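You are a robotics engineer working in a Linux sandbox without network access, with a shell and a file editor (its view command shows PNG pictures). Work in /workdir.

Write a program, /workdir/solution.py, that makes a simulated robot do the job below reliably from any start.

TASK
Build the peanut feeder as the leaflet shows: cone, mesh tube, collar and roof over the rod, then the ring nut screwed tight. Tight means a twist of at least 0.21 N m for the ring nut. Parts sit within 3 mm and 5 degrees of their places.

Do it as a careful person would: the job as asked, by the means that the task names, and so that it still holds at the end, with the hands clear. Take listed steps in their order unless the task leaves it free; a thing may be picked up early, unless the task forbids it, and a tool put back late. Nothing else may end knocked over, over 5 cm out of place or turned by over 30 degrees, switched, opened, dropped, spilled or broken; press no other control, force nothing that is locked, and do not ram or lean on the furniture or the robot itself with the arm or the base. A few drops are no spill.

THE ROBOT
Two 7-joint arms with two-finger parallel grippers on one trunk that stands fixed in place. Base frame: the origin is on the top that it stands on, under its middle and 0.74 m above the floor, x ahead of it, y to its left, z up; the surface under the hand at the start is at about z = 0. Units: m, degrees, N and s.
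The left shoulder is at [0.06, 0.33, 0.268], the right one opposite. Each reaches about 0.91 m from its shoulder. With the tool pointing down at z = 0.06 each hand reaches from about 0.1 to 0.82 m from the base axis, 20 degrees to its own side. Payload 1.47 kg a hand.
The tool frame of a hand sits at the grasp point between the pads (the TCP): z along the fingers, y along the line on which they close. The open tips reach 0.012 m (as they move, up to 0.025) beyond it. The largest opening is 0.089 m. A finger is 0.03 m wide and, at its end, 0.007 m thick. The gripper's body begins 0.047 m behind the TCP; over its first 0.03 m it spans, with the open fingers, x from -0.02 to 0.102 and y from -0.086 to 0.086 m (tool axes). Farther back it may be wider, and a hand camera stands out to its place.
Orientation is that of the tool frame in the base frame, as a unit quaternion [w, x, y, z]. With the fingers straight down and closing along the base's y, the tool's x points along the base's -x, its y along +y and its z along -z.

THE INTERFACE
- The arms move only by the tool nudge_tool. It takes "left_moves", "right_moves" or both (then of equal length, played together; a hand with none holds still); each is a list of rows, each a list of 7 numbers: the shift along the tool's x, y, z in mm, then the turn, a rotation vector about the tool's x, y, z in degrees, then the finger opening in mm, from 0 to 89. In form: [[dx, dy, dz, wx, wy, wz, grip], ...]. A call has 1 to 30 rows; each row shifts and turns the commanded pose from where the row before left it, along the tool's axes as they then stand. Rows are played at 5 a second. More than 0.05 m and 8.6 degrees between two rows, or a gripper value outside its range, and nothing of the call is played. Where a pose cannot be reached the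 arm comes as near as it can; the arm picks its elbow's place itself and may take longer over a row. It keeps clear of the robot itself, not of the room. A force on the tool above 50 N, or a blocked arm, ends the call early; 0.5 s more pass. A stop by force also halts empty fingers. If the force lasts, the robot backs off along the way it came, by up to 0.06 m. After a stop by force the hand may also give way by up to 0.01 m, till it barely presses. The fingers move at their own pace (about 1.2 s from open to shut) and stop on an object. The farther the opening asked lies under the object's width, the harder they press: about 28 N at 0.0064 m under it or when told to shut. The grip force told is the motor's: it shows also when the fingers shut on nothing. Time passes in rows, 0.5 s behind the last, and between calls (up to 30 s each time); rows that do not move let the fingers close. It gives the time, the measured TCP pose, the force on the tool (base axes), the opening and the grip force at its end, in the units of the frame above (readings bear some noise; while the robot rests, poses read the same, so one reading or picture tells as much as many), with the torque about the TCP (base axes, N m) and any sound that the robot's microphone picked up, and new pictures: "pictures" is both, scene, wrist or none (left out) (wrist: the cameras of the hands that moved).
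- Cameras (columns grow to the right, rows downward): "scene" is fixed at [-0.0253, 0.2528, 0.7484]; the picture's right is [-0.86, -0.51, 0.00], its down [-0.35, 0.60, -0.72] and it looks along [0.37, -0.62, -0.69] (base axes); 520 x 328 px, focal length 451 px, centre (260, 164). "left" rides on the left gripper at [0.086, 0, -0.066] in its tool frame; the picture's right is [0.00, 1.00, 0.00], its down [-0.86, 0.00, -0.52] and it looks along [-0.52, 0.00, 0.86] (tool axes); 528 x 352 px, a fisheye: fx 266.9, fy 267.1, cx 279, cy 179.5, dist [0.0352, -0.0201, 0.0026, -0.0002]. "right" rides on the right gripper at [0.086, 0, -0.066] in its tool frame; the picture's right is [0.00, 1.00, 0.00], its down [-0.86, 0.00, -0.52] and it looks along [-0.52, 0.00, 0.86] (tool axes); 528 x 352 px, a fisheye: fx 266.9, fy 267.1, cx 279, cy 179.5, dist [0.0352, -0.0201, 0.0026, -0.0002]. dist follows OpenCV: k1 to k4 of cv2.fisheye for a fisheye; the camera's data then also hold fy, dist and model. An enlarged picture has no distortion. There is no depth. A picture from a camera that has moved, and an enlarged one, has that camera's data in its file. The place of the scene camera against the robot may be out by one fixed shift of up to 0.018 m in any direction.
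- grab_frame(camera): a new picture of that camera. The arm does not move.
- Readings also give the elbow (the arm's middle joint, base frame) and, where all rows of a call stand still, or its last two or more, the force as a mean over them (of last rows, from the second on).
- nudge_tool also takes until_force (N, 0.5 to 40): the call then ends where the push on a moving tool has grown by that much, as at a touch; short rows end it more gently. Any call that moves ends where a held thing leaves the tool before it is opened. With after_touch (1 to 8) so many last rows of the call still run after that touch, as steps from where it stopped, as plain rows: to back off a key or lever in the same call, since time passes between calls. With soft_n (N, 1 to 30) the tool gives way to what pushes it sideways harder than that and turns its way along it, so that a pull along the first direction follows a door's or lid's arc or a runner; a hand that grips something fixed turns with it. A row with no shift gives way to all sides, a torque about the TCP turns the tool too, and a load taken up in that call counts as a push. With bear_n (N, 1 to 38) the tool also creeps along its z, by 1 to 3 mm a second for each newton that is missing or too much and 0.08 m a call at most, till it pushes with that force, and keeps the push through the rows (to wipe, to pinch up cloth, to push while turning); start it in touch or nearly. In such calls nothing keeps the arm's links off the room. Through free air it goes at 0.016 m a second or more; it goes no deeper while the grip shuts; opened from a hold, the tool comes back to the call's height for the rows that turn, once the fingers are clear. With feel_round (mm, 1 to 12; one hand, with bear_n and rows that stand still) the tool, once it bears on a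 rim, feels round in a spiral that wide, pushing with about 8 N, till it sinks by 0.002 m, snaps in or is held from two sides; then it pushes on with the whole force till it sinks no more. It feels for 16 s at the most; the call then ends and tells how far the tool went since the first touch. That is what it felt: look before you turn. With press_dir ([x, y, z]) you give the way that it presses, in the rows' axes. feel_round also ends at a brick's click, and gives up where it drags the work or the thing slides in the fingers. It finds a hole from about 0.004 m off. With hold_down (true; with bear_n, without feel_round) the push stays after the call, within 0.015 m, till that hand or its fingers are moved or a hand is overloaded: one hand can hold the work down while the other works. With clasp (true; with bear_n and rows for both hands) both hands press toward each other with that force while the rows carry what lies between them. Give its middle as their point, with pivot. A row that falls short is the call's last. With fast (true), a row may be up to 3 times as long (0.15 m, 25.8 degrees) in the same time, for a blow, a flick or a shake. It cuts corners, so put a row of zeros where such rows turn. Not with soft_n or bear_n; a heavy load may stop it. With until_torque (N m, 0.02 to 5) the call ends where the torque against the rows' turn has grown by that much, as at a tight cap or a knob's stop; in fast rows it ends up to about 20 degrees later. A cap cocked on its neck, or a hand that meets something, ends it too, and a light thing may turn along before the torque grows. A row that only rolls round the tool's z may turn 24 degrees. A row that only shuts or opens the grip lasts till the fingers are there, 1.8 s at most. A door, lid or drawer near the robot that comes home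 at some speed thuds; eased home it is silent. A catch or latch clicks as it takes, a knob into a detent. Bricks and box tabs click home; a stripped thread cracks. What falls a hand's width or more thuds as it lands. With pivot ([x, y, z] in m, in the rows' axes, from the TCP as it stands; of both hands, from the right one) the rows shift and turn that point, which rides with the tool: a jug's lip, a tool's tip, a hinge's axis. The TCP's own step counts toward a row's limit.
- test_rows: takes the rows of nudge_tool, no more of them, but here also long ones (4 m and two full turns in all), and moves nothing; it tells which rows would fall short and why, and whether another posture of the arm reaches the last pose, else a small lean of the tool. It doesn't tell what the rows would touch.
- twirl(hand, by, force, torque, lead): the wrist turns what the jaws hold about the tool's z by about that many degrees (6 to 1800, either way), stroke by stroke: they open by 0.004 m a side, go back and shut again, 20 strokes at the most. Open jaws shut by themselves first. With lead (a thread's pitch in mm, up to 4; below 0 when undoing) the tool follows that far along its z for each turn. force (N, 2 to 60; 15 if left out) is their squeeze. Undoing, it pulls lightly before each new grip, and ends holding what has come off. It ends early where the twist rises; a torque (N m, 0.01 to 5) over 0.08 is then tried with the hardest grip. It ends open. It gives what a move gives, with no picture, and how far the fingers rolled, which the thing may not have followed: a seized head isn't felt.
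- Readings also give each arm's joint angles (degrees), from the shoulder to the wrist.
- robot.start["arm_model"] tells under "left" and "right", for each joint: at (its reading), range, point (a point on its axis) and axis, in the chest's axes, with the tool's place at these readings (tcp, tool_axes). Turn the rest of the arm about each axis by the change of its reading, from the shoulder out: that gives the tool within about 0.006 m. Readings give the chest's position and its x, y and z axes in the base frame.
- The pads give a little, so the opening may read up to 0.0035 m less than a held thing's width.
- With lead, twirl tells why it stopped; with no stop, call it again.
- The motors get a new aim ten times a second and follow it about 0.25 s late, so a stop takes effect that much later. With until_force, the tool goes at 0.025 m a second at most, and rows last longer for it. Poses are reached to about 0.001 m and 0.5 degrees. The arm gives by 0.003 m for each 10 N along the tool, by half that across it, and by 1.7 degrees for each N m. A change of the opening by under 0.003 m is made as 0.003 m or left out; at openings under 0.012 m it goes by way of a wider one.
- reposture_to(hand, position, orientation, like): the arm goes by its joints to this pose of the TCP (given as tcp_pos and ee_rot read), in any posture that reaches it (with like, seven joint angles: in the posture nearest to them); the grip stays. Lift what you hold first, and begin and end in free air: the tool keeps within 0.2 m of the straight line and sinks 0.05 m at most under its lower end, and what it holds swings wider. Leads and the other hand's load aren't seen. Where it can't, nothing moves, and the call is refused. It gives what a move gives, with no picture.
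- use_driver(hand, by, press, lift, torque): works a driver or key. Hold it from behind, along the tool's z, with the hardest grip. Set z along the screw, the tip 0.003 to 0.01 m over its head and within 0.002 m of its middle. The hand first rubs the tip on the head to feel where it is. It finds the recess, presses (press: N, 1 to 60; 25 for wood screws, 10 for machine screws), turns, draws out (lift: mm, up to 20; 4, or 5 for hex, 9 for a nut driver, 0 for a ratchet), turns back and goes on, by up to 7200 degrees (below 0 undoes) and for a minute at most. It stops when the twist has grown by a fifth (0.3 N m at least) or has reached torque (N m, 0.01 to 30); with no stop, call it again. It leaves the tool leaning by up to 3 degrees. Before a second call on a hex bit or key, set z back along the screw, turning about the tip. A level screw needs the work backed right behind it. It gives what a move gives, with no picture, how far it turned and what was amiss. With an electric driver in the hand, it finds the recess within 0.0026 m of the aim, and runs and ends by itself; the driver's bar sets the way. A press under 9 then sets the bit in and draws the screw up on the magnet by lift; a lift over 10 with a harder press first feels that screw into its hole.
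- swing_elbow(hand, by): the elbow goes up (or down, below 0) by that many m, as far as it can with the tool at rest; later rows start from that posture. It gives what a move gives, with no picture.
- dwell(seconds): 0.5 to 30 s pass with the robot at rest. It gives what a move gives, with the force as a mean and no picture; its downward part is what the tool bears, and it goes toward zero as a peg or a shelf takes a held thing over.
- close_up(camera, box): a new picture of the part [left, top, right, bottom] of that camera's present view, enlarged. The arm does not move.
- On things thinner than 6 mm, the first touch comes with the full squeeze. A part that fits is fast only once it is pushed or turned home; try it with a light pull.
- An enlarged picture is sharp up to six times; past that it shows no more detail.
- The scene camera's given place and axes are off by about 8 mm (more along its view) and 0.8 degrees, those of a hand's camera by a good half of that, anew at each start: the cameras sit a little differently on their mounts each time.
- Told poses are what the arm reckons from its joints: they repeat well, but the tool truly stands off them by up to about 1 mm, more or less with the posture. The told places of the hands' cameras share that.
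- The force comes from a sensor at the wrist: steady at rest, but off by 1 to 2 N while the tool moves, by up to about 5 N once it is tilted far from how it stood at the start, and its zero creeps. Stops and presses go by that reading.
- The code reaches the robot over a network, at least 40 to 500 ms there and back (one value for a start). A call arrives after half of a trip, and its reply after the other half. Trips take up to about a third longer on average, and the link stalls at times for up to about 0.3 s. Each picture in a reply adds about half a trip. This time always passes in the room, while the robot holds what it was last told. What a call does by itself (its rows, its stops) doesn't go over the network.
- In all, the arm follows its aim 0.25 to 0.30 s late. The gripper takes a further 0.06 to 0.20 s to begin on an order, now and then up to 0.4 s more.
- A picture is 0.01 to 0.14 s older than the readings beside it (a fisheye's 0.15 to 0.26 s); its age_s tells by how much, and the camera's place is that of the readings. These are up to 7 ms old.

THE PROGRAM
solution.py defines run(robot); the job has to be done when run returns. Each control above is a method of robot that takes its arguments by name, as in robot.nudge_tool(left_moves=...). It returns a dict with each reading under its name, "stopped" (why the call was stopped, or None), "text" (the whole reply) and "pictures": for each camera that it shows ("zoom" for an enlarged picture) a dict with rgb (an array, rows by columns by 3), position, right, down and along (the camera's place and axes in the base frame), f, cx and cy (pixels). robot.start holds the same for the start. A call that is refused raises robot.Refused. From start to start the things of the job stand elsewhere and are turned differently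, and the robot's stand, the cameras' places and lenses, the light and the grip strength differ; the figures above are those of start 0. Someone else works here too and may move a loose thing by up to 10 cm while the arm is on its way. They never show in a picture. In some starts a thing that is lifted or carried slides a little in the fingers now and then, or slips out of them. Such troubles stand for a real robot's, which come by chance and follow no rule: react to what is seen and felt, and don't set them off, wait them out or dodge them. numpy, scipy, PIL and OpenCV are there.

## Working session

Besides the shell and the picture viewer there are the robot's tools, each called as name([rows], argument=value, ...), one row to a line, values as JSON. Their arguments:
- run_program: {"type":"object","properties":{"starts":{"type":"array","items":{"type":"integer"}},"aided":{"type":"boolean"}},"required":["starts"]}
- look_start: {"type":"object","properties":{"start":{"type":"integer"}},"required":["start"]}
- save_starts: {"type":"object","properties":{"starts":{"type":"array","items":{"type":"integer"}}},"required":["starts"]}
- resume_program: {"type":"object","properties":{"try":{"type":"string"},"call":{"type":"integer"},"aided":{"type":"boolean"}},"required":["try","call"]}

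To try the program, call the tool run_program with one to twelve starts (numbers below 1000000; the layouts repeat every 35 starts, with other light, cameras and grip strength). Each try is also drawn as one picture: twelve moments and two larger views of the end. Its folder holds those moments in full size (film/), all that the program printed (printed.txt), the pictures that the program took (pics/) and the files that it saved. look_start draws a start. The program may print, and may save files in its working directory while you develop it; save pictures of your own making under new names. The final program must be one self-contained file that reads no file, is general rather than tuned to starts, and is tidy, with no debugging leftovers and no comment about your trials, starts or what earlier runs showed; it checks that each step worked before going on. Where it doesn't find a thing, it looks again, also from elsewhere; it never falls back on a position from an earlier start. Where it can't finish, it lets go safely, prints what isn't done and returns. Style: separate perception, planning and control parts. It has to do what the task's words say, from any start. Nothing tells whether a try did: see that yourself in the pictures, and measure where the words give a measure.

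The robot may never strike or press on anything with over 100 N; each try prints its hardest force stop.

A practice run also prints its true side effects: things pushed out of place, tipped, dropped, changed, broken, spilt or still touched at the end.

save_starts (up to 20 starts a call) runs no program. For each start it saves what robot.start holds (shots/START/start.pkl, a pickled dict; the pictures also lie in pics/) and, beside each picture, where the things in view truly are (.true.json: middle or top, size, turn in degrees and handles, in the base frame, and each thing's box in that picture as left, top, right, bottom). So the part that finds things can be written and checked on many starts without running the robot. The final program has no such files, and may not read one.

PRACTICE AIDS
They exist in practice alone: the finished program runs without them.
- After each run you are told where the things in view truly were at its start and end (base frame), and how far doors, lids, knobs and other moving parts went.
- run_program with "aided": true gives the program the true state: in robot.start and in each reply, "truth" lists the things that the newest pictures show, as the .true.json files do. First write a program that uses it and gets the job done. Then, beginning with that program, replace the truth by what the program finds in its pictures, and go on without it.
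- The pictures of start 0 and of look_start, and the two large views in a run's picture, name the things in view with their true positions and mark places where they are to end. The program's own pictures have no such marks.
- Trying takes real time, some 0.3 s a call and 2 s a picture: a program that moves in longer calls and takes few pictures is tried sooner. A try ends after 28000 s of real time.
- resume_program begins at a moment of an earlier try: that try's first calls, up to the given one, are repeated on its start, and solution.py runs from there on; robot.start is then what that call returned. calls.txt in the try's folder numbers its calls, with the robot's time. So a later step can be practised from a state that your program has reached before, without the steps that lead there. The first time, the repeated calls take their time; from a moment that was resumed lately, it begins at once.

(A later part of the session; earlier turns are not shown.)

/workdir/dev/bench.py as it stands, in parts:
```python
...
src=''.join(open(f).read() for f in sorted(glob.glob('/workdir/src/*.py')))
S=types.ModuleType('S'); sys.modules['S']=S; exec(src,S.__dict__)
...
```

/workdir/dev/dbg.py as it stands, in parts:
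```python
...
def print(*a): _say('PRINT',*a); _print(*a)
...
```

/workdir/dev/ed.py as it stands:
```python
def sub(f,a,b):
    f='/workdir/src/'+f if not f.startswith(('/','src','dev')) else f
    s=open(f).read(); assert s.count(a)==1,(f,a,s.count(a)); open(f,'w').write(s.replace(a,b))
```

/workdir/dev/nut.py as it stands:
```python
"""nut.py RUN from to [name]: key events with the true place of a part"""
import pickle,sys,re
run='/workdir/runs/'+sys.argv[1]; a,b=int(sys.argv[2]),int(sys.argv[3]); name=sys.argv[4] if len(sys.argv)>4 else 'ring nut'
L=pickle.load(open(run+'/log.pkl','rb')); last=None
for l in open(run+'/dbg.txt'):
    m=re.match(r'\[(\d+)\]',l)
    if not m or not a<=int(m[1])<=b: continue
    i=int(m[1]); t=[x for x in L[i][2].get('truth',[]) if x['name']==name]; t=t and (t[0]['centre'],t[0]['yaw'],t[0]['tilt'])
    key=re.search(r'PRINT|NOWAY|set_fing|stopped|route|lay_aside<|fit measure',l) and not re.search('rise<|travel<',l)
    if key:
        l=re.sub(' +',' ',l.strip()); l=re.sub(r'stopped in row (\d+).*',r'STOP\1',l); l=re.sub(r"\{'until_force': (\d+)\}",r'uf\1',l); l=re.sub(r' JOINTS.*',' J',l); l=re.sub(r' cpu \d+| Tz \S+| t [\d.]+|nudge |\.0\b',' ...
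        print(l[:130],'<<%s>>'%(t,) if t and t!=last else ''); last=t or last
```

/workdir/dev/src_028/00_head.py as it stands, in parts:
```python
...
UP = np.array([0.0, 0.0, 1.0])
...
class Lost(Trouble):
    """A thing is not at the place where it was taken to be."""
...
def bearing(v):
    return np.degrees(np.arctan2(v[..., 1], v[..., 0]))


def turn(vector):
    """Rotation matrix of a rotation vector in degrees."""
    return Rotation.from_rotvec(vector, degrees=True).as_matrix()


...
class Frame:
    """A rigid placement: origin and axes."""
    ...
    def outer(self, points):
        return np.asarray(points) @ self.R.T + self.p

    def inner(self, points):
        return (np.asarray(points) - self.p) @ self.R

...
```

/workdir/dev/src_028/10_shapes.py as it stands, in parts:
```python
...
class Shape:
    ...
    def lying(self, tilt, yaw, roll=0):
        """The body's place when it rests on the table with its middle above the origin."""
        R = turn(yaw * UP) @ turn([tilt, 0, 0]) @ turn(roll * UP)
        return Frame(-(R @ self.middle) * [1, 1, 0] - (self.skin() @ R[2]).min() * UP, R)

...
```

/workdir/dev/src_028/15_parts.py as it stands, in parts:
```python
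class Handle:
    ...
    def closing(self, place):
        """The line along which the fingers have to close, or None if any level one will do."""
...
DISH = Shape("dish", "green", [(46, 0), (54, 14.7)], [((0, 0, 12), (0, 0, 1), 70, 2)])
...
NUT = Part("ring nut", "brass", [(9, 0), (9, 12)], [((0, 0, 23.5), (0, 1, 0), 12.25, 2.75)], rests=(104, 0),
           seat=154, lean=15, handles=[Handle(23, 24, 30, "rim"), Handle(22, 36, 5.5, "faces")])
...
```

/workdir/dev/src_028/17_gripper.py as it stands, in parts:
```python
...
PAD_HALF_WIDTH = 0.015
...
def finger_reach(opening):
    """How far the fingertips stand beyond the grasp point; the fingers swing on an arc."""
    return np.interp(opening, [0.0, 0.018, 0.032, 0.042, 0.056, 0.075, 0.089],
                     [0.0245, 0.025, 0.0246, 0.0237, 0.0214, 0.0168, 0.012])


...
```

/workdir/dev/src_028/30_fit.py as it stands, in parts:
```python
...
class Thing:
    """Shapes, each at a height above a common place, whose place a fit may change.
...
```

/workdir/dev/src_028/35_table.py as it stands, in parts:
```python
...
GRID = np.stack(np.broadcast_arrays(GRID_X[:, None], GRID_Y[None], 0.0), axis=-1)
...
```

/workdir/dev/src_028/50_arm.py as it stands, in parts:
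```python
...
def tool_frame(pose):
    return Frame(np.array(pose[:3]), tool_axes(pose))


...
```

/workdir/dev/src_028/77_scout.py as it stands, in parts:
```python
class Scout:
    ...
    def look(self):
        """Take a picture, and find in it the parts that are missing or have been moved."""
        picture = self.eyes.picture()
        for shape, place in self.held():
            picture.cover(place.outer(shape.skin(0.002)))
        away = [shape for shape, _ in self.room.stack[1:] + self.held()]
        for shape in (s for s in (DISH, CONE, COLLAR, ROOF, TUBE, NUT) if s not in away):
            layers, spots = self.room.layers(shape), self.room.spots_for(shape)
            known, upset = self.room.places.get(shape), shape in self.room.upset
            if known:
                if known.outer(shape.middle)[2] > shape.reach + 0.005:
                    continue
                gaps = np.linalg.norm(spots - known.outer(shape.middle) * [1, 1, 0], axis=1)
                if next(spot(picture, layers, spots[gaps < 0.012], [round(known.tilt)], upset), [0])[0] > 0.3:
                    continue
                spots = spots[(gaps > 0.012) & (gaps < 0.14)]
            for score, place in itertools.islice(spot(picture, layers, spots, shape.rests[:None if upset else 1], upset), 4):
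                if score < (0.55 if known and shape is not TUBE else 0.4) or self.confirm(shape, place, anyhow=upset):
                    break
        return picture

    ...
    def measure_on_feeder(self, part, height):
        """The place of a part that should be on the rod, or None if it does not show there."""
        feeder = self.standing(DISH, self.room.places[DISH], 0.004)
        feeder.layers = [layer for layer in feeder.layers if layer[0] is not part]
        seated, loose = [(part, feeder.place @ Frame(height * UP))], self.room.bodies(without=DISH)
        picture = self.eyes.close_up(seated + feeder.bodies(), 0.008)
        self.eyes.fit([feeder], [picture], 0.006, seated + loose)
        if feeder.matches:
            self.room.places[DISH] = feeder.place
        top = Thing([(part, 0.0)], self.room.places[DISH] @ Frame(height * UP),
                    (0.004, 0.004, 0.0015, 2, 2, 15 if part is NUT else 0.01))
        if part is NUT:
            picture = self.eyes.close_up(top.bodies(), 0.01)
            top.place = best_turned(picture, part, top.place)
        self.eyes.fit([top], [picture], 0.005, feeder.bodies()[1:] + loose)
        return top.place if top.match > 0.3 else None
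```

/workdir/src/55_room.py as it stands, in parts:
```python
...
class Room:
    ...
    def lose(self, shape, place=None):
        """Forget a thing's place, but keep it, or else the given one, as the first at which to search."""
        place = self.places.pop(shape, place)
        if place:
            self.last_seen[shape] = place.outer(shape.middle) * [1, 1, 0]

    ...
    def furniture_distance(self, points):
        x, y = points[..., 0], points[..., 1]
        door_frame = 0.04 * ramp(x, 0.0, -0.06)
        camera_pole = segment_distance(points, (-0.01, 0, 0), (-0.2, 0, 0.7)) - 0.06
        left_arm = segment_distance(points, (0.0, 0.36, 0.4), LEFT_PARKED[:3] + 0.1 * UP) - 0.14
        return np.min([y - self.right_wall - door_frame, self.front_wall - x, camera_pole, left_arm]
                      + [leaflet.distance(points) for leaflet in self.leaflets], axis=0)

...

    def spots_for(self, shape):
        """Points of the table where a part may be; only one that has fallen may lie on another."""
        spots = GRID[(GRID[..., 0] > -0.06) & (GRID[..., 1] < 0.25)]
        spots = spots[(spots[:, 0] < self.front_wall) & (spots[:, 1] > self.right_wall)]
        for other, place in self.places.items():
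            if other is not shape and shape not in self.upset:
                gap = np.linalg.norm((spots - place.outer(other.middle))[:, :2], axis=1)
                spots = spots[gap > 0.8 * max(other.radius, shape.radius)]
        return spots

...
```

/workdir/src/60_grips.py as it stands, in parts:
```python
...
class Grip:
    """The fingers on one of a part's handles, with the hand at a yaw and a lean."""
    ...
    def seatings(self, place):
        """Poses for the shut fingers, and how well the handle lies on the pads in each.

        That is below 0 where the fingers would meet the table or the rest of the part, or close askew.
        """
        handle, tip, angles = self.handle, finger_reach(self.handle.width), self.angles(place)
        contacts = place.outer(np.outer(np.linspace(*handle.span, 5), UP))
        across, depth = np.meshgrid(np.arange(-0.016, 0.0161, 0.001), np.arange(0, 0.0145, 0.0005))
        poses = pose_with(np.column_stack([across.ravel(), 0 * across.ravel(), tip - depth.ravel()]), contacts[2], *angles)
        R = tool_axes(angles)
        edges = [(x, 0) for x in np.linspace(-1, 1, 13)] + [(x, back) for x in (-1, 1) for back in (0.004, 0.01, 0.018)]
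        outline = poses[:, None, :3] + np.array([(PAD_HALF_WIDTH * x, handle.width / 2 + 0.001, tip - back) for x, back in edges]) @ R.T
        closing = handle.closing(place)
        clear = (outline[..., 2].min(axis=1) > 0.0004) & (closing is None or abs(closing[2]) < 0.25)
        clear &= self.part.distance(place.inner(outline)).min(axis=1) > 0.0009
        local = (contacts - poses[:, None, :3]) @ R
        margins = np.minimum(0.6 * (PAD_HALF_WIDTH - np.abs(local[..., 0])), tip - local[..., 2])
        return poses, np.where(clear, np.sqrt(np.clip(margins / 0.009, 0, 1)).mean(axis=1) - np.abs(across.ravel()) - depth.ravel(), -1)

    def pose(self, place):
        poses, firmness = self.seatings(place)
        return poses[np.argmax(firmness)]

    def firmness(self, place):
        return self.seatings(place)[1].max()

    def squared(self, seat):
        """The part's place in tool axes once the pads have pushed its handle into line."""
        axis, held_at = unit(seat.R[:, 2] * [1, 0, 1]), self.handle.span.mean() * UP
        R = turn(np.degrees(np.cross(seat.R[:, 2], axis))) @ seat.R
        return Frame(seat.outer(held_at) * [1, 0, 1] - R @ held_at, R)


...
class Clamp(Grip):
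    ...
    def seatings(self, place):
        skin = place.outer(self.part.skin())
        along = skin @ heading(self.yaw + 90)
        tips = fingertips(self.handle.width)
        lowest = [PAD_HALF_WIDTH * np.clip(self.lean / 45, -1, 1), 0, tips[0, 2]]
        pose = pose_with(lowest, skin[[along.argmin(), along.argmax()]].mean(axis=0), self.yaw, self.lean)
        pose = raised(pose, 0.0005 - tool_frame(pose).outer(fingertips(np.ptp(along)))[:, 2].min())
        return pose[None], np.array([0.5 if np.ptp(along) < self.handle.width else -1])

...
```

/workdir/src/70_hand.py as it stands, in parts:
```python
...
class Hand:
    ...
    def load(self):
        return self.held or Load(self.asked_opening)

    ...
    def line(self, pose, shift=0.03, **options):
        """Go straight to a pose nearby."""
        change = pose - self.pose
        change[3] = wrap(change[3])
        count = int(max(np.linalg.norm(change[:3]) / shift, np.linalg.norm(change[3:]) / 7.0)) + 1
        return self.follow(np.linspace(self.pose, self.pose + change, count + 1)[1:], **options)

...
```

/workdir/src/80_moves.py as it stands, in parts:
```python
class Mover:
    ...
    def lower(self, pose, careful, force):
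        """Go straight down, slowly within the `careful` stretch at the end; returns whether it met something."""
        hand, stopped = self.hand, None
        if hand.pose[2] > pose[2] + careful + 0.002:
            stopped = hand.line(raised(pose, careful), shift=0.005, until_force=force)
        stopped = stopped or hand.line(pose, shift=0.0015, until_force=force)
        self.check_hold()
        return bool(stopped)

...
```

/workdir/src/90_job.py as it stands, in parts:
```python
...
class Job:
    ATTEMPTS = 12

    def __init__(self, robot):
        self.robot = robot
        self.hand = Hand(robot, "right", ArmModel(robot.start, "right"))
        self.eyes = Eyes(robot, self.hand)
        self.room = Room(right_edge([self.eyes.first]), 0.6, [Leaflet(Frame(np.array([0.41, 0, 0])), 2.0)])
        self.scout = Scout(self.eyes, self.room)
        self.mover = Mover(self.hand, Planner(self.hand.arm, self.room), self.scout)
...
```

```bash
cd /workdir && for r in 032_start1 032_start14 032_start27 032_start34 032_start29 028_start12 027_start17 027_start19; do echo == $r; grep -E "lower<lower_to_seat" runs/$r/dbg.txt | tail -2 | sed -E "s/ +/ /g; s/stopped in row ([0-9]+).*/STOP\1/" | cut -c1-170; done; python3 - <<'E'
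import pickle,numpy as np
L=pickle.load(open('/workdir/runs/032_start14/log.pkl','rb'))
for i,(n,kw,r) in enumerate(L):
    if r.get('stopped') and i>170: print(i,r['stopped'][:300])
E
```

```text
== 032_start1
[160] nudge lower<lower_to_seat<thread 1 {'until_force': 4} t 314.6 p [288.5, -306.7, 176.2] F [-1.6, 1.0, -0.2] Tz -0.24 w 30.1 
[161] nudge lower<lower_to_seat<thread 9 {'until_force': 4} t 316.6 p [288.3, -308.1, 169.7] F [-2.4, -0.5, 1.1] Tz -0.27 w 30.1 STOP7
== 032_start14
[166] nudge lower<lower_to_seat<thread 9 {'until_force': 7} t 333.8 p [423.3, -550.0, 162.4] F [0.1, -1.0, 0.2] Tz -0.03 w 23.2 STOP9
[192] nudge lower<lower_to_seat<thread 10 {'until_force': 4} t 382.9 p [424.6, -536.4, 169.5] F [0.9, -0.6, 0.0] Tz -0.17 w 30.1 STOP9
== 032_start27
[136] nudge lower<lower_to_seat<thread 9 {'until_force': 7} t 295.6 p [275.3, -544.9, 160.1] F [-0.2, 0.2, 0.7] Tz 0.01 w 23.3 STOP9
[185] nudge lower<lower_to_seat<thread 10 {'until_force': 4} t 425.2 p [258.9, -554.9, 174.4] F [-0.8, -0.4, 0.5] Tz 0.04 w 29.6 STOP8
== 032_start34
[135] nudge lower<lower_to_seat<thread 9 {'until_force': 7} t 278.6 p [244.5, -356.4, 160.2] F [-0.2, 0.2, 0.9] Tz 0.0 w 24.1 STOP8
[177] nudge lower<lower_to_seat<thread 10 {'until_force': 4} t 378.7 p [228.3, -371.2, 175.9] F [5.6, 3.9, -0.2] Tz 0.17 w 29.7 STOP9
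== 032_start29
[254] nudge lower<lower_to_seat<thread 1 {'until_force': 4} t 616.2 p [417.8, -86.9, 181.2] F [0.1, 0.1, -0.8] Tz 0.02 w 30.0 
[255] nudge lower<lower_to_seat<thread 9 {'until_force': 4} t 618.6 p [418.5, -86.9, 173.7] F [-0.1, 0.0, -0.1] Tz 0.05 w 0.0 STOP8
== 028_start12
[203] nudge lower<lower_to_seat<thread 1 {'until_force': 4} t 457.2 p [299.1, -142.8, 181.6] F [0.0, -1.0, -0.7] Tz -0.04 w 29.3 
[204] nudge lower<lower_to_seat<thread 9 {'until_force': 4} t 459.5 p [298.8, -141.9, 173.7] F [-0.9, -0.4, -0.2] Tz -0.07 w 29.3 STOP8
== 027_start17
[142] nudge lower<lower_to_seat<thread 1 {'until_force': 4} t 308.3 p [206.6, -374.5, 178.5] F [-0.6, -0.4, -0.7] Tz -0.03 w 29.6 
[143] nudge lower<lower_to_seat<thread 9 {'until_force': 4} t 310.5 p [206.1, -375.5, 172.0] F [-0.5, -1.2, -0.4] Tz 0.04 w 29.3 STOP7
== 027_start19
[143] nudge lower<lower_to_seat<thread 1 {'until_force': 4} t 324.3 p [437.2, -285.3, 183.5] F [-0.7, 0.5, -2.4] Tz 0.13 w 30.1 
[144] nudge lower<lower_to_seat<thread 9 {'until_force': 4} t 326.6 p [437.4, -285.5, 176.3] F [-1.2, 0.3, -1.6] Tz 0.22 w 30.1 STOP8
178 stopped in row 10 (right hand): the force on the tool changed by as much as was asked; the commanded pose now lies on the row's line, as far along as the tool got
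192 stopped in row 9 (right hand): the force on the tool changed by as much as was asked; the commanded pose now lies on the row's line, as far along as the tool got
286 stopped in row 8 (right hand): the torque grew by the amount asked; the commanded pose is now the measured one
```

```bash
cd /workdir && cat dev/ed.py && cat > dev/t_seat.py <<'E'
from bench import *
import re
def show(S):
    out={}
    for part,tilt in((S.CONE,0),(S.TUBE,0),(S.COLLAR,0),(S.ROOF,0),(S.NUT,104),(S.NUT,0),(S.CONE,113),(S.COLLAR,90),(S.COLLAR,147),(S.TUBE,90),(S.ROOF,142)):
        place=part.lying(tilt,0); row=[]
        for lean in ((0,10,20,35,50) if tilt<45 else (-45,-25,-15,-8,0,8,15,25,45)):
            h=part.handles[0]; c=h.closing(place); g=S.Grip(part,h,0 if c is None else S.bearing(c)-90,lean)
            loc=S.tool_frame(g.pose(place)).inner(place.outer(h.span.mean()*S.UP))
            row.append('%d:x%.0f d%.1f f%.2f'%(lean,1000*loc[0],1000*(S.finger_reach(h.width)-loc[2]),g.firmness(place)) if g.firmness(place)>0 else '%d:-'%lean)
        print(part.name[:6],tilt,' '.join(row))
show(S)
T=types.ModuleType('T'); sys.modules['T']=T
exec(src.replace('np.minimum(0.6 * (PAD_HALF_WIDTH - np.abs(local[..., 0])), tip - local[..., 2])',sys.argv[1]),T.__dict__); print(); show(T)
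E
cd dev && OMP_NUM_THREADS=1 python3 t_seat.py 'np.minimum(PAD_HALF_WIDTH - np.abs(local[..., 0]), tip - 0.001 - local[..., 2])'
```

```text
def sub(f,a,b):
    f='/workdir/src/'+f if not f.startswith(('/','src','dev')) else f
    s=open(f).read(); assert s.count(a)==1,(f,a,s.count(a)); open(f,'w').write(s.replace(a,b))
cone 0 0:x0 d8.5 f0.85 10:x1 d8.5 f0.84 20:x1 d7.5 f0.80 35:x6 d5.5 f0.66 50:x8 d5.0 f0.64
mesh t 0 0:x0 d14.0 f0.95 10:x0 d14.0 f0.93 20:x0 d14.0 f0.92 35:x0 d13.0 f0.89 50:x0 d10.5 f0.85
collar 0 0:x0 d6.0 f0.74 10:x3 d4.0 f0.56 20:x7 d3.5 f0.50 35:x11 d4.5 f0.47 50:x10 d3.5 f0.52
roof 0 0:x0 d8.0 f0.79 10:x1 d7.5 f0.76 20:x2 d5.5 f0.64 35:x9 d6.0 f0.56 50:x9 d5.0 f0.57
ring n 104 -45:x-10 d2.5 f0.51 -25:x-9 d3.0 f0.56 -15:x-9 d4.0 f0.62 -8:x-8 d4.5 f0.67 0:x0 d5.5 f0.78 8:x8 d4.5 f0.67 15:x9 d4.0 f0.62 25:x9 d3.0 f0.57 45:x10 d2.5 f0.51
ring n 0 0:x0 d9.5 f0.99 10:x0 d9.5 f0.99 20:x0 d9.5 f0.99 35:x0 d9.5 f0.98 50:x0 d9.5 f0.98
cone 113 -45:x-10 d10.5 f0.55 -25:x-11 d9.5 f0.43 -15:x-10 d9.5 f0.51 -8:x-9 d10.0 f0.57 0:x-8 d10.0 f0.63 8:x-7 d8.0 f0.66 15:x-6 d4.5 f0.61 25:x-7 d1.5 f0.40 45:-
collar 90 -45:x-11 d13.5 f0.46 -25:x-11 d12.5 f0.43 -15:x-10 d13.5 f0.50 -8:x-10 d10.0 f0.49 0:x-9 d7.0 f0.58 8:x-10 d5.5 f0.50 15:x-10 d4.5 f0.51 25:x-10 d3.5 f0.52 45:x-10 d3.5 f0.47
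collar 147 -45:x-15 d12.0 f0.06 -25:- -15:- -8:- 0:- 8:- 15:- 25:- 45:-
mesh t 90 -45:x0 d11.5 f0.86 -25:x0 d9.0 f0.83 -15:x0 d9.0 f0.81 -8:x0 d9.0 f0.81 0:x0 d9.0 f0.81 8:x0 d9.0 f0.81 15:x0 d9.0 f0.81 25:x0 d9.0 f0.83 45:x0 d11.5 f0.86
roof 142 -45:x-6 d8.5 f0.69 -25:x-9 d11.0 f0.60 -15:x-10 d11.5 f0.54 -8:x-10 d11.5 f0.54 0:x-9 d12.0 f0.59 8:x-12 d8.5 f0.35 15:x-13 d5.5 f0.24 25:x-12 d1.0 f0.05 45:-

cone 0 0:x0 d8.5 f0.80 10:x0 d8.5 f0.80 20:x0 d7.5 f0.75 35:x9 d6.5 f0.69 50:x9 d6.5 f0.73
mesh t 0 0:x0 d14.0 f0.94 10:x0 d14.0 f0.94 20:x0 d14.0 f0.94 35:x0 d14.0 f0.96 50:x1 d14.0 f0.97
collar 0 0:x0 d6.0 f0.63 10:x9 d5.0 f0.55 20:x10 d4.5 f0.52 35:x11 d4.5 f0.52 50:x11 d4.5 f0.55
roof 0 0:x0 d8.0 f0.69 10:x0 d7.5 f0.68 20:x7 d6.5 f0.64 35:x9 d6.0 f0.62 50:x10 d6.5 f0.62
ring n 104 -45:x-12 d4.5 f0.56 -25:x-11 d4.0 f0.56 -15:x-11 d4.5 f0.60 -8:x-11 d5.0 f0.63 0:x0 d5.5 f0.70 8:x11 d5.0 f0.64 15:x11 d4.5 f0.61 25:x11 d4.0 f0.56 45:x12 d4.5 f0.56
ring n 0 0:x0 d10.5 f0.99 10:x0 d10.5 f0.99 20:x0 d10.5 f0.99 35:x0 d10.5 f0.99 50:x0 d10.5 f0.99
cone 113 -45:x-10 d10.5 f0.67 -25:x-11 d10.0 f0.51 -15:x-10 d10.0 f0.60 -8:x-9 d10.0 f0.67 0:x-8 d11.0 f0.76 8:x-7 d8.0 f0.73 15:x-7 d5.0 f0.60 25:x-7 d1.5 f0.22 45:-
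collar 90 -45:x-11 d13.5 f0.60 -25:x-11 d12.5 f0.56 -15:x-10 d13.5 f0.64 -8:x-10 d11.0 f0.63 0:x-9 d10.0 f0.73 8:x-10 d8.0 f0.62 15:x-11 d8.5 f0.56 25:x-11 d5.5 f0.53 45:x-11 d4.5 f0.53
collar 147 -45:x-15 d12.0 f0.09 -25:- -15:- -8:- 0:- 8:- 15:- 25:- 45:-
mesh t 90 -45:x0 d14.0 f0.97 -25:x0 d12.5 f0.96 -15:x0 d11.0 f0.95 -8:x0 d11.0 f0.94 0:x0 d10.0 f0.94 8:x0 d11.0 f0.94 15:x0 d11.0 f0.95 25:x0 d12.5 f0.96 45:x0 d14.0 f0.97
roof 142 -45:x-8 d10.5 f0.80 -25:x-9 d11.0 f0.73 -15:x-10 d11.5 f0.66 -8:x-10 d12.0 f0.65 0:x-9 d12.5 f0.71 8:x-12 d8.5 f0.40 15:x-13 d5.5 f0.21 25:- 45:-
```

```bash
cd /workdir && cat src/35_table.py; python3 dev/nut.py 032_start29 150 420 | cut -c1-170 | head -90
```

```text
# ----------------------------------------------------------------------------------------------
# Perception: the table and what stands round it
# ----------------------------------------------------------------------------------------------

CELL = 0.005
GRID_X, GRID_Y = np.arange(-0.1, 0.9, CELL), np.arange(-1.1, 0.5, CELL)
GRID = np.stack(np.broadcast_arrays(GRID_X[:, None], GRID_Y[None], 0.0), axis=-1)


def from_above(pictures, material):
    """Per picture, maps of the table's plane: where it shows the material, and where it shows at all."""
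    uvs = [picture.project(GRID) for picture in pictures]
    seen = np.array([picture.sample(picture.free, uv) for picture, uv in zip(pictures, uvs)])
    return seen * np.array([p.sample(p.material(material), uv) for p, uv in zip(pictures, uvs)]), seen


def table_edge(wood, seen, positions, plausible):
    """Where the wood begins along the maps' second axis, or None."""
    amount, share = wood.sum(axis=0) * CELL, wood.sum(axis=0) / (seen.sum(axis=0) + 0.2)
    before = np.repeat([1 / 6, 0], 6)
    rise = np.correlate(amount, before[::-1] - before, "same") * (1 - np.correlate(share, before, "same")) ** 2
    best = np.argmax(rise * plausible)
    return positions[best - 1:best + 1].mean() if rise[best] > 0.04 else None


def right_edge(pictures):
    wood, seen = (m.max(axis=0)[(GRID_X > 0) & (GRID_X < 0.55)] for m in from_above(pictures, "wood"))
    return table_edge(wood, seen, GRID_Y, (GRID_Y < -0.4) & (GRID_Y > -1.05))


def bare_table(pictures):
    """The map of the largest patch of wood."""
    wood = (from_above(pictures, "wood")[0].max(axis=0) > 0.6).astype(np.uint8)
    _, patches, sizes, _ = cv2.connectedComponentsWithStats(cv2.morphologyEx(wood, cv2.MORPH_OPEN, np.ones((3, 3))))
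    return patches == 1 + np.argmax(sizes[1:, cv2.CC_STAT_AREA])


def front_edge(bare):
    return GRID_X[np.flatnonzero(bare.sum(axis=1) * CELL > 0.04)[-1]]


@dataclass
class Leaflet:
    """A standing leaflet: `foot` is the middle of its lower edge, with x pointing into it."""
    foot: Frame
    half_width: float = 0.215
    HEIGHT, SLOPE = 0.27, np.radians(25)

    def distance(self, points):
        x, y, z = np.moveaxis(self.foot.inner(points), -1, 0)
        gaps = np.stack([z * np.sin(self.SLOPE) - x * np.cos(self.SLOPE), np.abs(y) - self.half_width, z - self.HEIGHT])
        return np.linalg.norm(np.maximum(gaps, 0), axis=0) + np.minimum(gaps.max(axis=0), 0)


def find_leaflets(pictures, front):
    """Leaflets show as a straight edge with wood before it and paper behind it."""
    wood = from_above(pictures, "wood")[0].max(axis=0)
    paper = from_above(pictures, "paper")[0].max(axis=0) * (1 - wood)
    edge = np.roll(wood, 2, axis=0) * np.roll(cv2.dilate(paper, np.ones((3, 1))), -2, axis=0)
    edge *= ramp(np.roll(cv2.blur(wood, (1, 16)), -9, axis=0), 0.5, 0.2)
    edge *= ((GRID_X > 0.3) & (GRID_X < front - 0.04))[:, None]
    turns, reach = np.arange(-16, 17), int(Leaflet.half_width / CELL)
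    line = np.zeros((2 * reach + 1, 2 * reach + 1), np.float32)
    line[reach] = 1 / len(line)
    scores, leaflets = [], []
    for angle in turns:
        turned = cv2.warpAffine(line, cv2.getRotationMatrix2D((reach, reach), float(angle), 1), line.shape)
        shown, crossed = (cv2.filter2D(m, -1, turned, borderType=cv2.BORDER_CONSTANT)
                          for m in (edge, np.roll(wood, -4, axis=0)))
        scores.append((shown > 0.2) * (shown - crossed))
    scores = np.array(scores)
    while scores.max() > 0.15:
        k, i, j = np.unravel_index(scores.argmax(), scores.shape)
        leaflets.append(Leaflet(Frame(GRID[i, j] - [CELL, 0, 0], turn(turns[k] * UP))))
        scores[:, :, np.abs(GRID_Y - GRID_Y[j]) < 1.8 * Leaflet.half_width] = 0
    return leaflets
[150] route to [191,-194,196,119,45,0] cost 7.9 min 4.4 total 10.1 <<([0.276, -0.344, 0.007], -150.0, 104)>>
[159] reach_in<pick<fetch 11 uf3 p [271.1,-332.8,27.7] F [0.7,-0.4,0.3] w 43.2 STOP8 
[161] set_fingers<pick<fetch 1 p [270.6,-333.5,29.2] F [1.5,0,2.4] w 5.6 <<([0.281, -0.352, 0.015], 118.0, 78)>>
[162] set_fingers<pick<fetch 1 p [269.7,-334,28.6] F [0.4,-0.2,0] w 42.8 <<([0.271, -0.356, 0.011], 46.0, 84)>>
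[162] PRINT Trying again to put on the ring nut: the fingers missed the ring nut. 
[163] route to [262,-345,308,-4,0,0] cost 0.1 min 0.1 total 0.4 <<([0.267, -0.354, 0.007], 26.0, 104)>>
[166] route to [165,-154,193,-63,-60,0] cost 7.8 min 5 total 12.4 J 
[180] reach_in<pick<fetch 11 uf3 p [261,-338.9,25.1] F [0.1,0.1,0.7] w 42.8 STOP9 
[182] set_fingers<pick<fetch 1 p [259.8,-338.5,27] F [-0.6,0.4,4] w 28.8 <<([0.268, -0.355, 0.007], 23.0, 103)>>
[184] set_fingers<release<check_hold 1 p [214.8,-248.9,220.4] F [0.2,-0.2,-0.2] w 22 ['heard: thud'] <<([0.168, -0.158, 0.007], -168.0, 98)>>
[184] PRINT Trying again to put on the ring nut: the ring nut slipped out of the fingers. 
[184] route to [307,-234,396,22,12,0] cost 1.6 min 1.6 total 4 J 
[194] route to [152,-76,196,99,25,0] cost 2.1 min 2.1 total 2.2 <<([0.165, -0.158, 0.007], -169.0, 104)>>
[202] reach_in<pick<fetch 10 uf3 p [164.8,-153.5,28] F [0.4,-0.3,-0.1] w 42.8 STOP7 
[204] set_fingers<pick<fetch 1 p [164.6,-152,30.3] F [0.2,-0.2,2.7] w 16.8 <<([0.166, -0.159, 0.014], 179.0, 85)>>
[205] set_fingers<pick<fetch 1 p [164.7,-152.5,29.8] F [0.3,-0.3,-0.4] w 42.8 <<([0.172, -0.156, 0.008], -171.0, 96)>>
[205] PRINT Trying again to put on the ring nut: the fingers missed the ring nut. 
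[206] route to [214,-83,396,59,12,0] cost 1.6 min 1.6 total 1.7 
[209] route to [221,-75,192,60,30,0] cost 20.6 min 20.6 total 20.7 
[218] set_fingers<pick<fetch 1 p [173.9,-155.7,29.5] F [0.9,-0.3,2.6] w 16.8 <<([0.172, -0.159, 0.014], 161.0, 95)>>
[219] lay_aside<fetch<put_on 11 uf10 p [228.2,-215.3,29.5] F [0,0.2,0.5] w 16.8 <<([0.226, -0.219, 0.014], 162.0, 95)>>
[220] set_fingers<release<lay_aside 1 p [228.2,-215.6,29.4] F [0.1,0.2,0.2] w 32.8 <<([0.229, -0.223, 0.011], 143.0, 85)>>
[221] route to [301,-168,396,34,12,0] cost 1.6 min 1.6 total 1.7 <<([0.234, -0.22, 0.007], 159.0, 104)>>
[224] route to [262,-142,196,70,25,0] cost 1.8 min 1.8 total 1.8 
[232] reach_in<pick<fetch 10 uf3 p [235.8,-215.4,28.5] F [0.3,-0.1,0.5] w 42.8 STOP7 
[234] set_fingers<pick<fetch 1 p [236,-215.3,29.2] F [0.5,0.1,0.5] w 30 <<([0.234, -0.22, 0.007], 160.0, 104)>>
[235] route to [426,-125,316,70,0,0] cost 0 min 0 total 0.2 <<([0.234, -0.221, 0.201], 159.0, 104)>>
[238] route to [417,-86,228,-45,-79,0] cost 0 min 0 total 2.4 J <<([0.429, -0.122, 0.294], 162.0, 79)>>
[250] fit measure_over_rod ring nut [432.5,-102.3,187.7] match 0.78 err [-0.2,0.1,0.2] tilt 1.5/2 yaw 51/51 <<([0.433, -0.102, 0.207], 51.0, 2)>>
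[250] fit measure_over_rod dish [433.4,-102.1,-0] match 0.93 err [0.4,-0.1,-0] tilt 0/0 
[255] lower<lower_to_seat<thread 9 uf4 p [418.5,-86.9,173.7] F [-0.1,0,-0.1] w 0 STOP8 <<([0.438, -0.12, 0.174], 94.0, 0)>>
[256] set_fingers<release<check_hold 1 p [418.5,-86.8,173.6] F [0,0.3,-0.2] w 16 
[257] route to [447,-118,336,-45,10,0] cost 0 min 0 total 0.2 
[259] fit measure_on_feeder dish [429.9,-102.8,-0] match 0.14 err [-8.1,17.2,-0] tilt 0.1/0 
[260] fit measure_on_feeder ring nut [433.3,-107.7,153.8] match 0.07 err [-4.7,12.3,-0.7] tilt 0.1/0 yaw 120/94 
[260] route to [453,-95,336,25,10,0] cost 0 min 0 total 0.1 
[262] fit measure_on_feeder dish [436.2,-102.3,-0.1] match 0.10 err [-1.7,17.7,-0.1] tilt 0.1/0 
[263] fit measure_on_feeder ring nut [434.6,-104,154] match 0.04 err [-3.5,16,-0.5] tilt 0.1/0 yaw 97/94 
[263] route to [423,-121,336,-115,10,0] cost 0 min 0 total 0.2 
[265] fit measure_on_feeder dish [438.1,-101.2,0] match 0.13 err [0.3,18.8,0] tilt 0.1/0 
[266] fit measure_on_feeder ring nut [432.4,-105.6,153.7] match 0.10 err [-5.7,14.4,-0.8] tilt 0.4/0 yaw 98/94 
[266] PRINT Trying again to put on the ring nut: the ring nut does not show on the feeder. 
[266] route to [423,-111,308,31,0,0] cost 0 min 0 total 0.2 
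[272] route to [409,-99,308,34,0,0] cost 0 min 0 total 0 
[277] route to [406,-263,308,11,0,0] cost 0 min 0 total 0 
[282] route to [412,68,308,49,0,0] cost 0 min 0 total 0.1 
[288] route to [204,-45,304,64,12,0] cost 0.8 min 0.8 total 0.9 
[291] route to [282,-200,285,31,25,0] cost 1.7 min 1.7 total 1.7 
[293] route to [173,67,308,54,0,0] cost 0.4 min 0.4 total 0.5 
[295] route to [344,-409,298,-15,-12,0] cost 0.8 min 0.8 total 1 
[301] route to [168,-420,308,-39,0,0] cost 1 min 1 total 1 
[303] route to [441,-115,308,111,0,0] cost 0 min 0 total 0.3 
[308] NOWAY from [ 0.441 -0.114 0.308 111.19 -0. -0. ] [ 8. -9. 20. 112. 3. 76. -84.] min cost 325.1 [ 0.563 -0.183 0.196 -66.056  
[308] PRINT Trying again to put on the ring nut: no room for the arm. 
[308] route to [557,-210,308,14,0,0] cost 0 min 0 total 0.1 
[314] route to [406,-263,308,11,0,0] cost 0 min 0 total 0 
[319] route to [409,-99,308,34,0,0] cost 0 min 0 total 0 
[324] route to [344,-409,298,-15,-12,0] cost 0.8 min 0.8 total 0.9 
[330] route to [412,68,308,49,0,0] cost 0 min 0 total 0.1 
[336] route to [282,-200,285,31,25,0] cost 1.7 min 1.7 total 1.8 
[338] route to [204,-45,304,64,12,0] cost 0.8 min 0.8 total 0.9 
[341] route to [168,-420,308,-39,0,0] cost 1 min 1 total 1.5 
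[343] route to [173,67,308,54,0,0] cost 0.4 min 0.4 total 0.6 
[346] route to [574,-219,308,94,0,0] cost 0 min 0 total 0.2 
[353] route to [422,-273,308,91,0,0] cost 0 min 0 total 0 
[356] route to [427,-101,308,114,0,0] cost 0 min 0 total 0.1 
[359] route to [482,-236,196,-80,15,0] cost 16.4 min 16.4 total 18.4 
[366] PRINT Trying again to put on the ring nut: the ring nut is not where it was. 
[367] route to [462,-206,308,17,0,0] cost 0 min 0 total 0.1 
[372] NOWAY from [ 0.463 -0.206 0.307 17.945 0.095 0.131] [-10. -12. 24. 116. 5. 76. -5.] min cost 328.2 [ 0.514 -0.243 0.192 -75. 
[372] PRINT Trying again to put on the ring nut: no room for the arm. 
[372] route to [480,-159,308,22,0,0] cost 0 min 0 total 0 
[377] NOWAY from [ 0.48 -0.159 0.308 22.26 -0.225 -0.044] [ -7. -6. 28. 110. 3. 75. -2.] min cost 325.8 [ 0.442 -0.258 0.197 -115. 
[377] PRINT Trying again to put on the ring nut: no room for the arm. 
[377] route to [481,-158,308,22,0,0] cost 0 min 0 total 0 
[381] NOWAY from [ 0.481 -0.158 0.308 22.26 0.315 0.179] [ -7. -5. 28. 109. 3. 76. -2.] min cost 325.8 [ 0.442 -0.258 0.197 -115.7 
[381] PRINT Trying again to put on the ring nut: no room for the arm. 
[381] route to [481,-158,308,22,0,0] cost 0 min 0 total 0 
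[387] route to [384,-262,197,-136,42,0] cost 6 min 6 total 8.6 
[394] PRINT Trying again to put on the ring nut: the ring nut is not where it was. 
[395] route to [474,-167,308,22,0,0] cost 0 min 0 total 0.2 
[399] NOWAY from [ 0.475 -0.167 0.307 21.563 -0. -0. ] [-22. -9. 40. 111. 6. 76. -5.] min cost 326.5 [ 0.489 -0.246 0.192 -90. 30. 
[399] PRINT Trying again to put on the ring nut: no room for the arm. 
[399] route to [480,-159,308,22,0,0] cost 0 min 0 total 0 
[403] route to [358,-291,207,-135,50,0] cost 16 min 16 total 19.6 
[410] PRINT Trying again to put on the ring nut: the ring nut is not where it was. 
[410] PRINT Stopped: could not put on the ring nut. Not done: put on the ring nut,tighten the nut. 
```

```bash
cd /workdir && cp -r src dev/src_032 && cat > /tmp/e.py <<'E'
from ed import sub
sub('60_grips.py','np.minimum(0.6 * (PAD_HALF_WIDTH - np.abs(local[..., 0])), tip - local[..., 2])','np.minimum(PAD_HALF_WIDTH - np.abs(local[..., 0]), tip - 0.001 - local[..., 2])')
sub('60_grips.py','abs(closing[2]) < 0.25','abs(closing[2]) < 0.72')
sub('60_grips.py','''        R = turn(np.degrees(np.cross(seat.R[:, 2], axis))) @ seat.R
''','''        R = np.column_stack([np.cross([0, 1, 0], axis), [0, 1, 0], axis]) @ turn(90 * (self.handle.kind == "rim") * UP)
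''')
sub('60_grips.py','PAD_HALF_WIDTH * np.clip(self.lean / 45, -1, 1)','PAD_HALF_WIDTH * np.clip(self.lean / 30, -1, 1)')
sub('55_room.py','''    def spots_for(self, shape):
        """Points of the table where a part may be; only one that has fallen may lie on another."""
        spots = GRID[(GRID[..., 0] > -0.06) & (GRID[..., 1] < 0.25)]
        spots = spots[(spots[:, 0] < self.front_wall) & (spots[:, 1] > self.right_wall)]
        for other, place in self.places.items():
            if other is not shape and shape not in self.upset:
''','''    def spots_for(self, shape, foot):
        """Points of the table where a part may be; only one that has fallen may lie on another."""
        spots = GRID[(GRID[..., 0] > -0.06) & (GRID[..., 1] < 0.25) & (np.linalg.norm(GRID - foot, axis=-1) > 0.06)]
        spots = spots[(spots[:, 0] < self.front_wall) & (spots[:, 1] > self.right_wall)]
        if shape in self.upset:
            return spots[self.furniture_distance(spots) > 0]
        for other, place in self.places.items():
            if other is not shape:
''')
sub('77_scout.py','self.room.spots_for(shape)','self.room.spots_for(shape, self.hand.arm.foot)')
sub('77_scout.py','''        if feeder.matches:
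            self.room.places[DISH] = feeder.place
        top = Thing([(part, 0.0)], self.room.places[DISH] @ Frame(height * UP),
                    (0.004, 0.004, 0.0015, 2, 2, 15 if part is NUT else 0.01))
''','''        if not feeder.matches:
            self.room.lose(DISH)
            raise Lost("the dish is not where it was")
        self.room.places[DISH] = feeder.place
        top = Thing([(part, 0.0)], feeder.place @ Frame(height * UP), (0.004, 0.004, 0.0015, 2, 2, 15 if part is NUT else 0.01))
''')
sub('80_moves.py','''        stopped = stopped or hand.line(pose, shift=0.0015, until_force=force)''','''        stopped = stopped or hand.line(pose, shift=force / 5000, until_force=force)''')
sub('90_job.py','ATTEMPTS = 12','ATTEMPTS = 20')
E
PYTHONPATH=dev python3 /tmp/e.py && grep -h "fit measure_on_feeder dish" runs/02[5-9]*/dbg.txt runs/03*/dbg.txt | sed -E 's/.*match ([0-9.]+).*/\1/' | sort -n | uniq -c | head -20; bash dev/build.sh
```

```text
      1 0.10
      1 0.13
      1 0.14
      1 0.72
      1 0.76
      1 0.77
      2 0.78
      3 0.79
      2 0.80
      6 0.81
      8 0.82
     10 0.83
     12 0.84
     13 0.85
     16 0.86
      9 0.87
      8 0.88
      8 0.89
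      7 0.90
      3 0.91
```

run_program(starts=[22,29,3,8,12,2], aided=true)

```text
start 22: the program ran to its end; ended at 967 s after 507 calls; force stops 0; side effects: none; picture: runs/034_start22/film.png
truly, at the start (base frame, m): feeder dish middle [0.188, -0.229, 0.079], turned 88.0 degrees; feeder cone middle [0.146, 0.026, 0.017], turned 166.0 degrees; mesh tube middle [0.23, -0.018, 0.055], turned 65.0 degrees; tube collar middle [0.42, -0.115, 0.012], turned 1.0 degrees; feeder roof middle [0.386, -0.282, 0.018], turned 1.0 degrees; ring nut middle [0.165, -0.382, 0.007], turned -149.0 degrees; peanut feeder leaflet middle [0.599, -0.05, 0.133], turned -90.0 degrees
truly, at the end (base frame, m): feeder dish middle [0.199, -0.231, 0.079], turned 64.0 degrees; feeder cone middle [0.198, -0.231, 0.021], turned -3.0 degrees; mesh tube middle [0.199, -0.232, 0.059], turned 90.0 degrees; tube collar middle [0.199, -0.231, 0.118], turned -17.0 degrees; feeder roof middle [0.199, -0.231, 0.132], turned 171.0 degrees; ring nut middle [0.199, -0.231, 0.17], turned -98.0 degrees; bending jig leaflet middle [0.589, 0.5, 0.133], turned -90.0 degrees
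Trying again to put on the cone: the cone slipped out of the fingers.
Trying again to put on the ring nut: the hand did not get through (fell short).
Trying again to tighten the nut: the hand did not get through (stopped in row 4 (right hand): the arm was blocked (forearm on something outside); the commanded pose is now the measured one).
The feeder is built; the nut was tightened with 0.38 N m.

start 29: the program ran to its end; ended at 647 s after 307 calls; force stops 0; side effects: none; picture: runs/034_start29/film.png
truly, at the start (base frame, m): feeder dish middle [0.433, -0.102, 0.079], turned -100.0 degrees; feeder cone middle [0.214, 0.003, 0.017], turned -72.0 degrees; mesh tube middle [0.473, 0.037, 0.055], turned 86.0 degrees; tube collar middle [0.218, -0.108, 0.012], turned -107.0 degrees; feeder roof middle [0.335, -0.314, 0.018], turned 81.0 degrees; ring nut middle [0.205, -0.309, 0.007], turned -150.0 degrees; peanut feeder leaflet middle [0.638, -0.144, 0.133], turned -91.0 degrees
truly, at the end (base frame, m): feeder dish middle [0.435, -0.1, 0.079], turned -124.0 degrees; feeder cone middle [0.435, -0.1, 0.021], turned -170.0 degrees; mesh tube middle [0.435, -0.1, 0.059], turned 46.0 degrees; tube collar middle [0.435, -0.1, 0.118], turned -12.0 degrees; feeder roof middle [0.435, -0.1, 0.132], turned -139.0 degrees; ring nut middle [0.435, -0.1, 0.17], turned 128.0 degrees; peanut feeder leaflet middle [0.638, -0.144, 0.133], turned -91.0 degrees; bending pin middle [0.315, 0.558, 0.028], turned -90.0 degrees; bending jig leaflet middle [0.639, 0.45, 0.133], turned -90.0 degrees; brass roller middle [0.385, 0.586, 0.028], turned -90.0 degrees; brass roller middle [0.45, 0.586, 0.028], turned -90.0 degrees; bending pin middle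 [0.315, 0.608, 0.028], turned -90.0 degrees
The feeder is built; the nut was tightened with 0.33 N m.

start 3: the program ran to its end; ended at 763 s after 412 calls; force stops 0; side effects: none; picture: runs/034_start3/film.png
truly, at the start (base frame, m): feeder dish middle [0.183, -0.182, 0.079], turned -94.0 degrees; feeder cone middle [0.383, -0.266, 0.017], turned 6.0 degrees; mesh tube middle [0.342, -0.173, 0.055], turned -157.0 degrees; tube collar middle [0.342, -0.579, 0.012], turned 64.0 degrees; feeder roof middle [0.423, -0.398, 0.018], turned 61.0 degrees; ring nut middle [0.253, -0.571, 0.007], turned 8.0 degrees; peanut feeder leaflet middle [0.635, -0.188, 0.133], turned -92.0 degrees
truly, at the end (base frame, m): feeder dish middle [0.185, -0.182, 0.079], turned 145.0 degrees; feeder cone middle [0.185, -0.182, 0.021], turned -98.0 degrees; mesh tube middle [0.185, -0.183, 0.059], turned -102.0 degrees; tube collar middle [0.185, -0.182, 0.118], turned -147.0 degrees; feeder roof middle [0.185, -0.182, 0.132], turned -61.0 degrees; ring nut middle [0.185, -0.182, 0.17], turned 134.0 degrees; bending pin middle [0.315, 0.458, 0.028], turned -90.0 degrees; brass roller middle [0.385, 0.486, 0.028], turned -90.0 degrees; bending pin middle [0.315, 0.508, 0.028], turned -90.0 degrees; brass roller middle [0.45, 0.486, 0.028], turned -90.0 degrees; bending jig leaflet middle [0.639, 0.35, 0.133], turned -90.0 degrees; wire guide middle [0.36, 0.605, 0.025], turned -90.0 degrees; stop block middle [0.3, 0.605, 0.025], turned -90.0 degrees; bow former middle [0.435, 0.61, 0.028], turned -90.0 degrees
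Trying again to put on the mesh tube: the mesh tube slipped out of the fingers.
Trying again to put on the mesh tube: the rod does not show where it should.
Trying again to put on the mesh tube: the mesh tube slipped out of the fingers.
Trying again to put on the ring nut: the ring nut slipped out of the fingers.
The feeder is built; the nut was tightened with 0.33 N m.

start 8: the program ran to its end; ended at 603 s after 311 calls; force stops 0; side effects: none; picture: runs/034_start8/film.png
truly, at the start (base frame, m): feeder dish middle [0.382, -0.354, 0.079], turned -53.0 degrees; feeder cone middle [0.133, -0.081, 0.017], turned 33.0 degrees; mesh tube middle [0.34, -0.163, 0.055], turned -151.0 degrees; tube collar middle [0.193, -0.516, 0.012], turned 90.0 degrees; feeder roof middle [0.353, -0.584, 0.018], turned 163.0 degrees; ring nut middle [0.454, -0.707, 0.007], turned 50.0 degrees; peanut feeder leaflet middle [0.609, -0.32, 0.133], turned -88.0 degrees; bending jig leaflet middle [0.639, 0.25, 0.133], turned -90.0 degrees
truly, at the end (base frame, m): feeder dish middle [0.383, -0.354, 0.079], turned -96.0 degrees; feeder cone middle [0.383, -0.354, 0.021], turned -130.0 degrees; mesh tube middle [0.384, -0.355, 0.059], turned 120.0 degrees; feeder roof middle [0.384, -0.355, 0.132], turned 134.0 degrees; ring nut middle [0.383, -0.354, 0.17], turned -95.0 degrees; bending pin middle [0.315, 0.358, 0.028], turned -90.0 degrees; brass roller middle [0.385, 0.386, 0.028], turned -90.0 degrees; brass roller middle [0.45, 0.386, 0.028], turned -90.0 degrees; wire guide middle [0.36, 0.505, 0.025], turned -90.0 degrees; peanut feeder leaflet middle [0.609, -0.32, 0.133], turned -88.0 degrees; stop block middle [0.3, 0.505, 0.025], turned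 -90.0 degrees; bow former middle [0.435, 0.51, 0.028], turned -90.0 degrees; bending jig leaflet middle [0.639, 0.25, 0.133], turned -90.0 degrees
The feeder is built; the nut was tightened with 0.34 N m.

start 12: the program ran to its end; ended at 251 s after 86 calls; force stops 0; side effects: none; picture: runs/034_start12/film.png
truly, at the start (base frame, m): feeder dish middle [0.295, -0.16, 0.079], turned -155.0 degrees; feeder cone middle [0.534, 0.125, 0.017], turned 123.0 degrees; mesh tube middle [0.222, -0.002, 0.055], turned -141.0 degrees; tube collar middle [0.241, -0.404, 0.012], turned -36.0 degrees; feeder roof middle [0.373, -0.375, 0.018], turned 85.0 degrees; ring nut middle [0.223, -0.316, 0.007], turned -114.0 degrees; peanut feeder leaflet middle [0.564, -0.159, 0.133], turned -87.0 degrees
truly, at the end (base frame, m): feeder dish middle [0.346, -0.172, 0.079], turned -156.0 degrees; feeder cone middle [0.534, 0.125, 0.017], turned 123.0 degrees; mesh tube middle [0.222, -0.002, 0.055], turned -141.0 degrees; tube collar middle [0.241, -0.404, 0.012], turned -36.0 degrees; feeder roof middle [0.373, -0.375, 0.018], turned 85.0 degrees; ring nut middle [0.223, -0.316, 0.007], turned -114.0 degrees; peanut feeder leaflet middle [0.564, -0.159, 0.133], turned -87.0 degrees; bending pin middle [0.315, 0.558, 0.028], turned -90.0 degrees; bending jig leaflet middle [0.639, 0.45, 0.133], turned -90.0 degrees; brass roller middle [0.385, 0.586, 0.028], turned -90.0 degrees; brass roller middle [0.45, 0.586, 0.028], turned -90.0 degrees; bending pin middle [0.315, 0.608, 0.028], turned -90.0 degrees
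Trying again to measure the dish: the dish is not where it was.
Trying again to put on the cone: no room for the arm.
Trying again to put on the cone: no room for the arm.
Trying again to put on the cone: no room for the arm.
Trying again to put on the cone: no room for the arm.
Trying again to put on the cone: no room for the arm.
Trying again to put on the cone: no room for the arm.
Trying again to put on the cone: no room for the arm.
Trying again to put on the cone: no room for the arm.
Trying again to put on the cone: no room for the arm.
Trying again to put on the cone: no room for the arm.
Trying again to put on the cone: no room for the arm.
Trying again to put on the cone: no room for the arm.
Trying again to put on the cone: no room for the arm.
Trying again to put on the cone: no room for the arm.
Trying again to put on the cone: no room for the arm.
Trying again to put on the cone: no room for the arm.
Trying again to put on the cone: no room for the arm.
Trying again to put on the cone: no room for the arm.
Trying again to put on the cone: no room for the arm.
Trying again to put on the cone: no room for the arm.
Stopped: could not put on the cone. Not done: put on the cone, put on the mesh tube, put on the collar, put on the roof, put on the ring nut, tighten the nut.

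start 2: the program ran to its end; ended at 545 s after 288 calls; force stops 0; side effects: none; picture: runs/034_start2/film.png
truly, at the start (base frame, m): feeder dish middle [0.409, -0.332, 0.079], turned 97.0 degrees; feeder cone middle [0.297, -0.199, 0.017], turned -137.0 degrees; mesh tube middle [0.206, -0.047, 0.055], turned 81.0 degrees; tube collar middle [0.217, -0.297, 0.012], turned 4.0 degrees; feeder roof middle [0.439, -0.589, 0.018], turned -175.0 degrees; ring nut middle [0.253, -0.564, 0.007], turned -139.0 degrees
truly, at the end (base frame, m): feeder dish middle [0.411, -0.332, 0.079], turned -12.0 degrees; feeder cone middle [0.41, -0.331, 0.021], turned 5.0 degrees; mesh tube middle [0.411, -0.332, 0.059], turned -149.0 degrees; tube collar middle [0.411, -0.332, 0.118], turned 119.0 degrees; feeder roof middle [0.411, -0.332, 0.132], turned 105.0 degrees; ring nut middle [0.411, -0.332, 0.17], turned 5.0 degrees; bending pin middle [0.315, 0.408, 0.028], turned -90.0 degrees; brass roller middle [0.385, 0.436, 0.028], turned -90.0 degrees; bending pin middle [0.315, 0.458, 0.028], turned -90.0 degrees; peanut feeder leaflet middle [0.635, -0.379, 0.133], turned -90.0 degrees; brass roller middle [0.45, 0.436, 0.028], turned -90.0 degrees; bending jig leaflet middle [0.639, 0.3, 0.133], turned -90.0 degrees; wire guide middle [0.36, 0.555, 0.025], turned -90.0 degrees; stop block middle [0.3, 0.555, 0.025], turned -90.0 degrees; bow former middle [0.435, 0.56, 0.028], turned -90.0 degrees
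The feeder is built; the nut was tightened with 0.34 N m.
```

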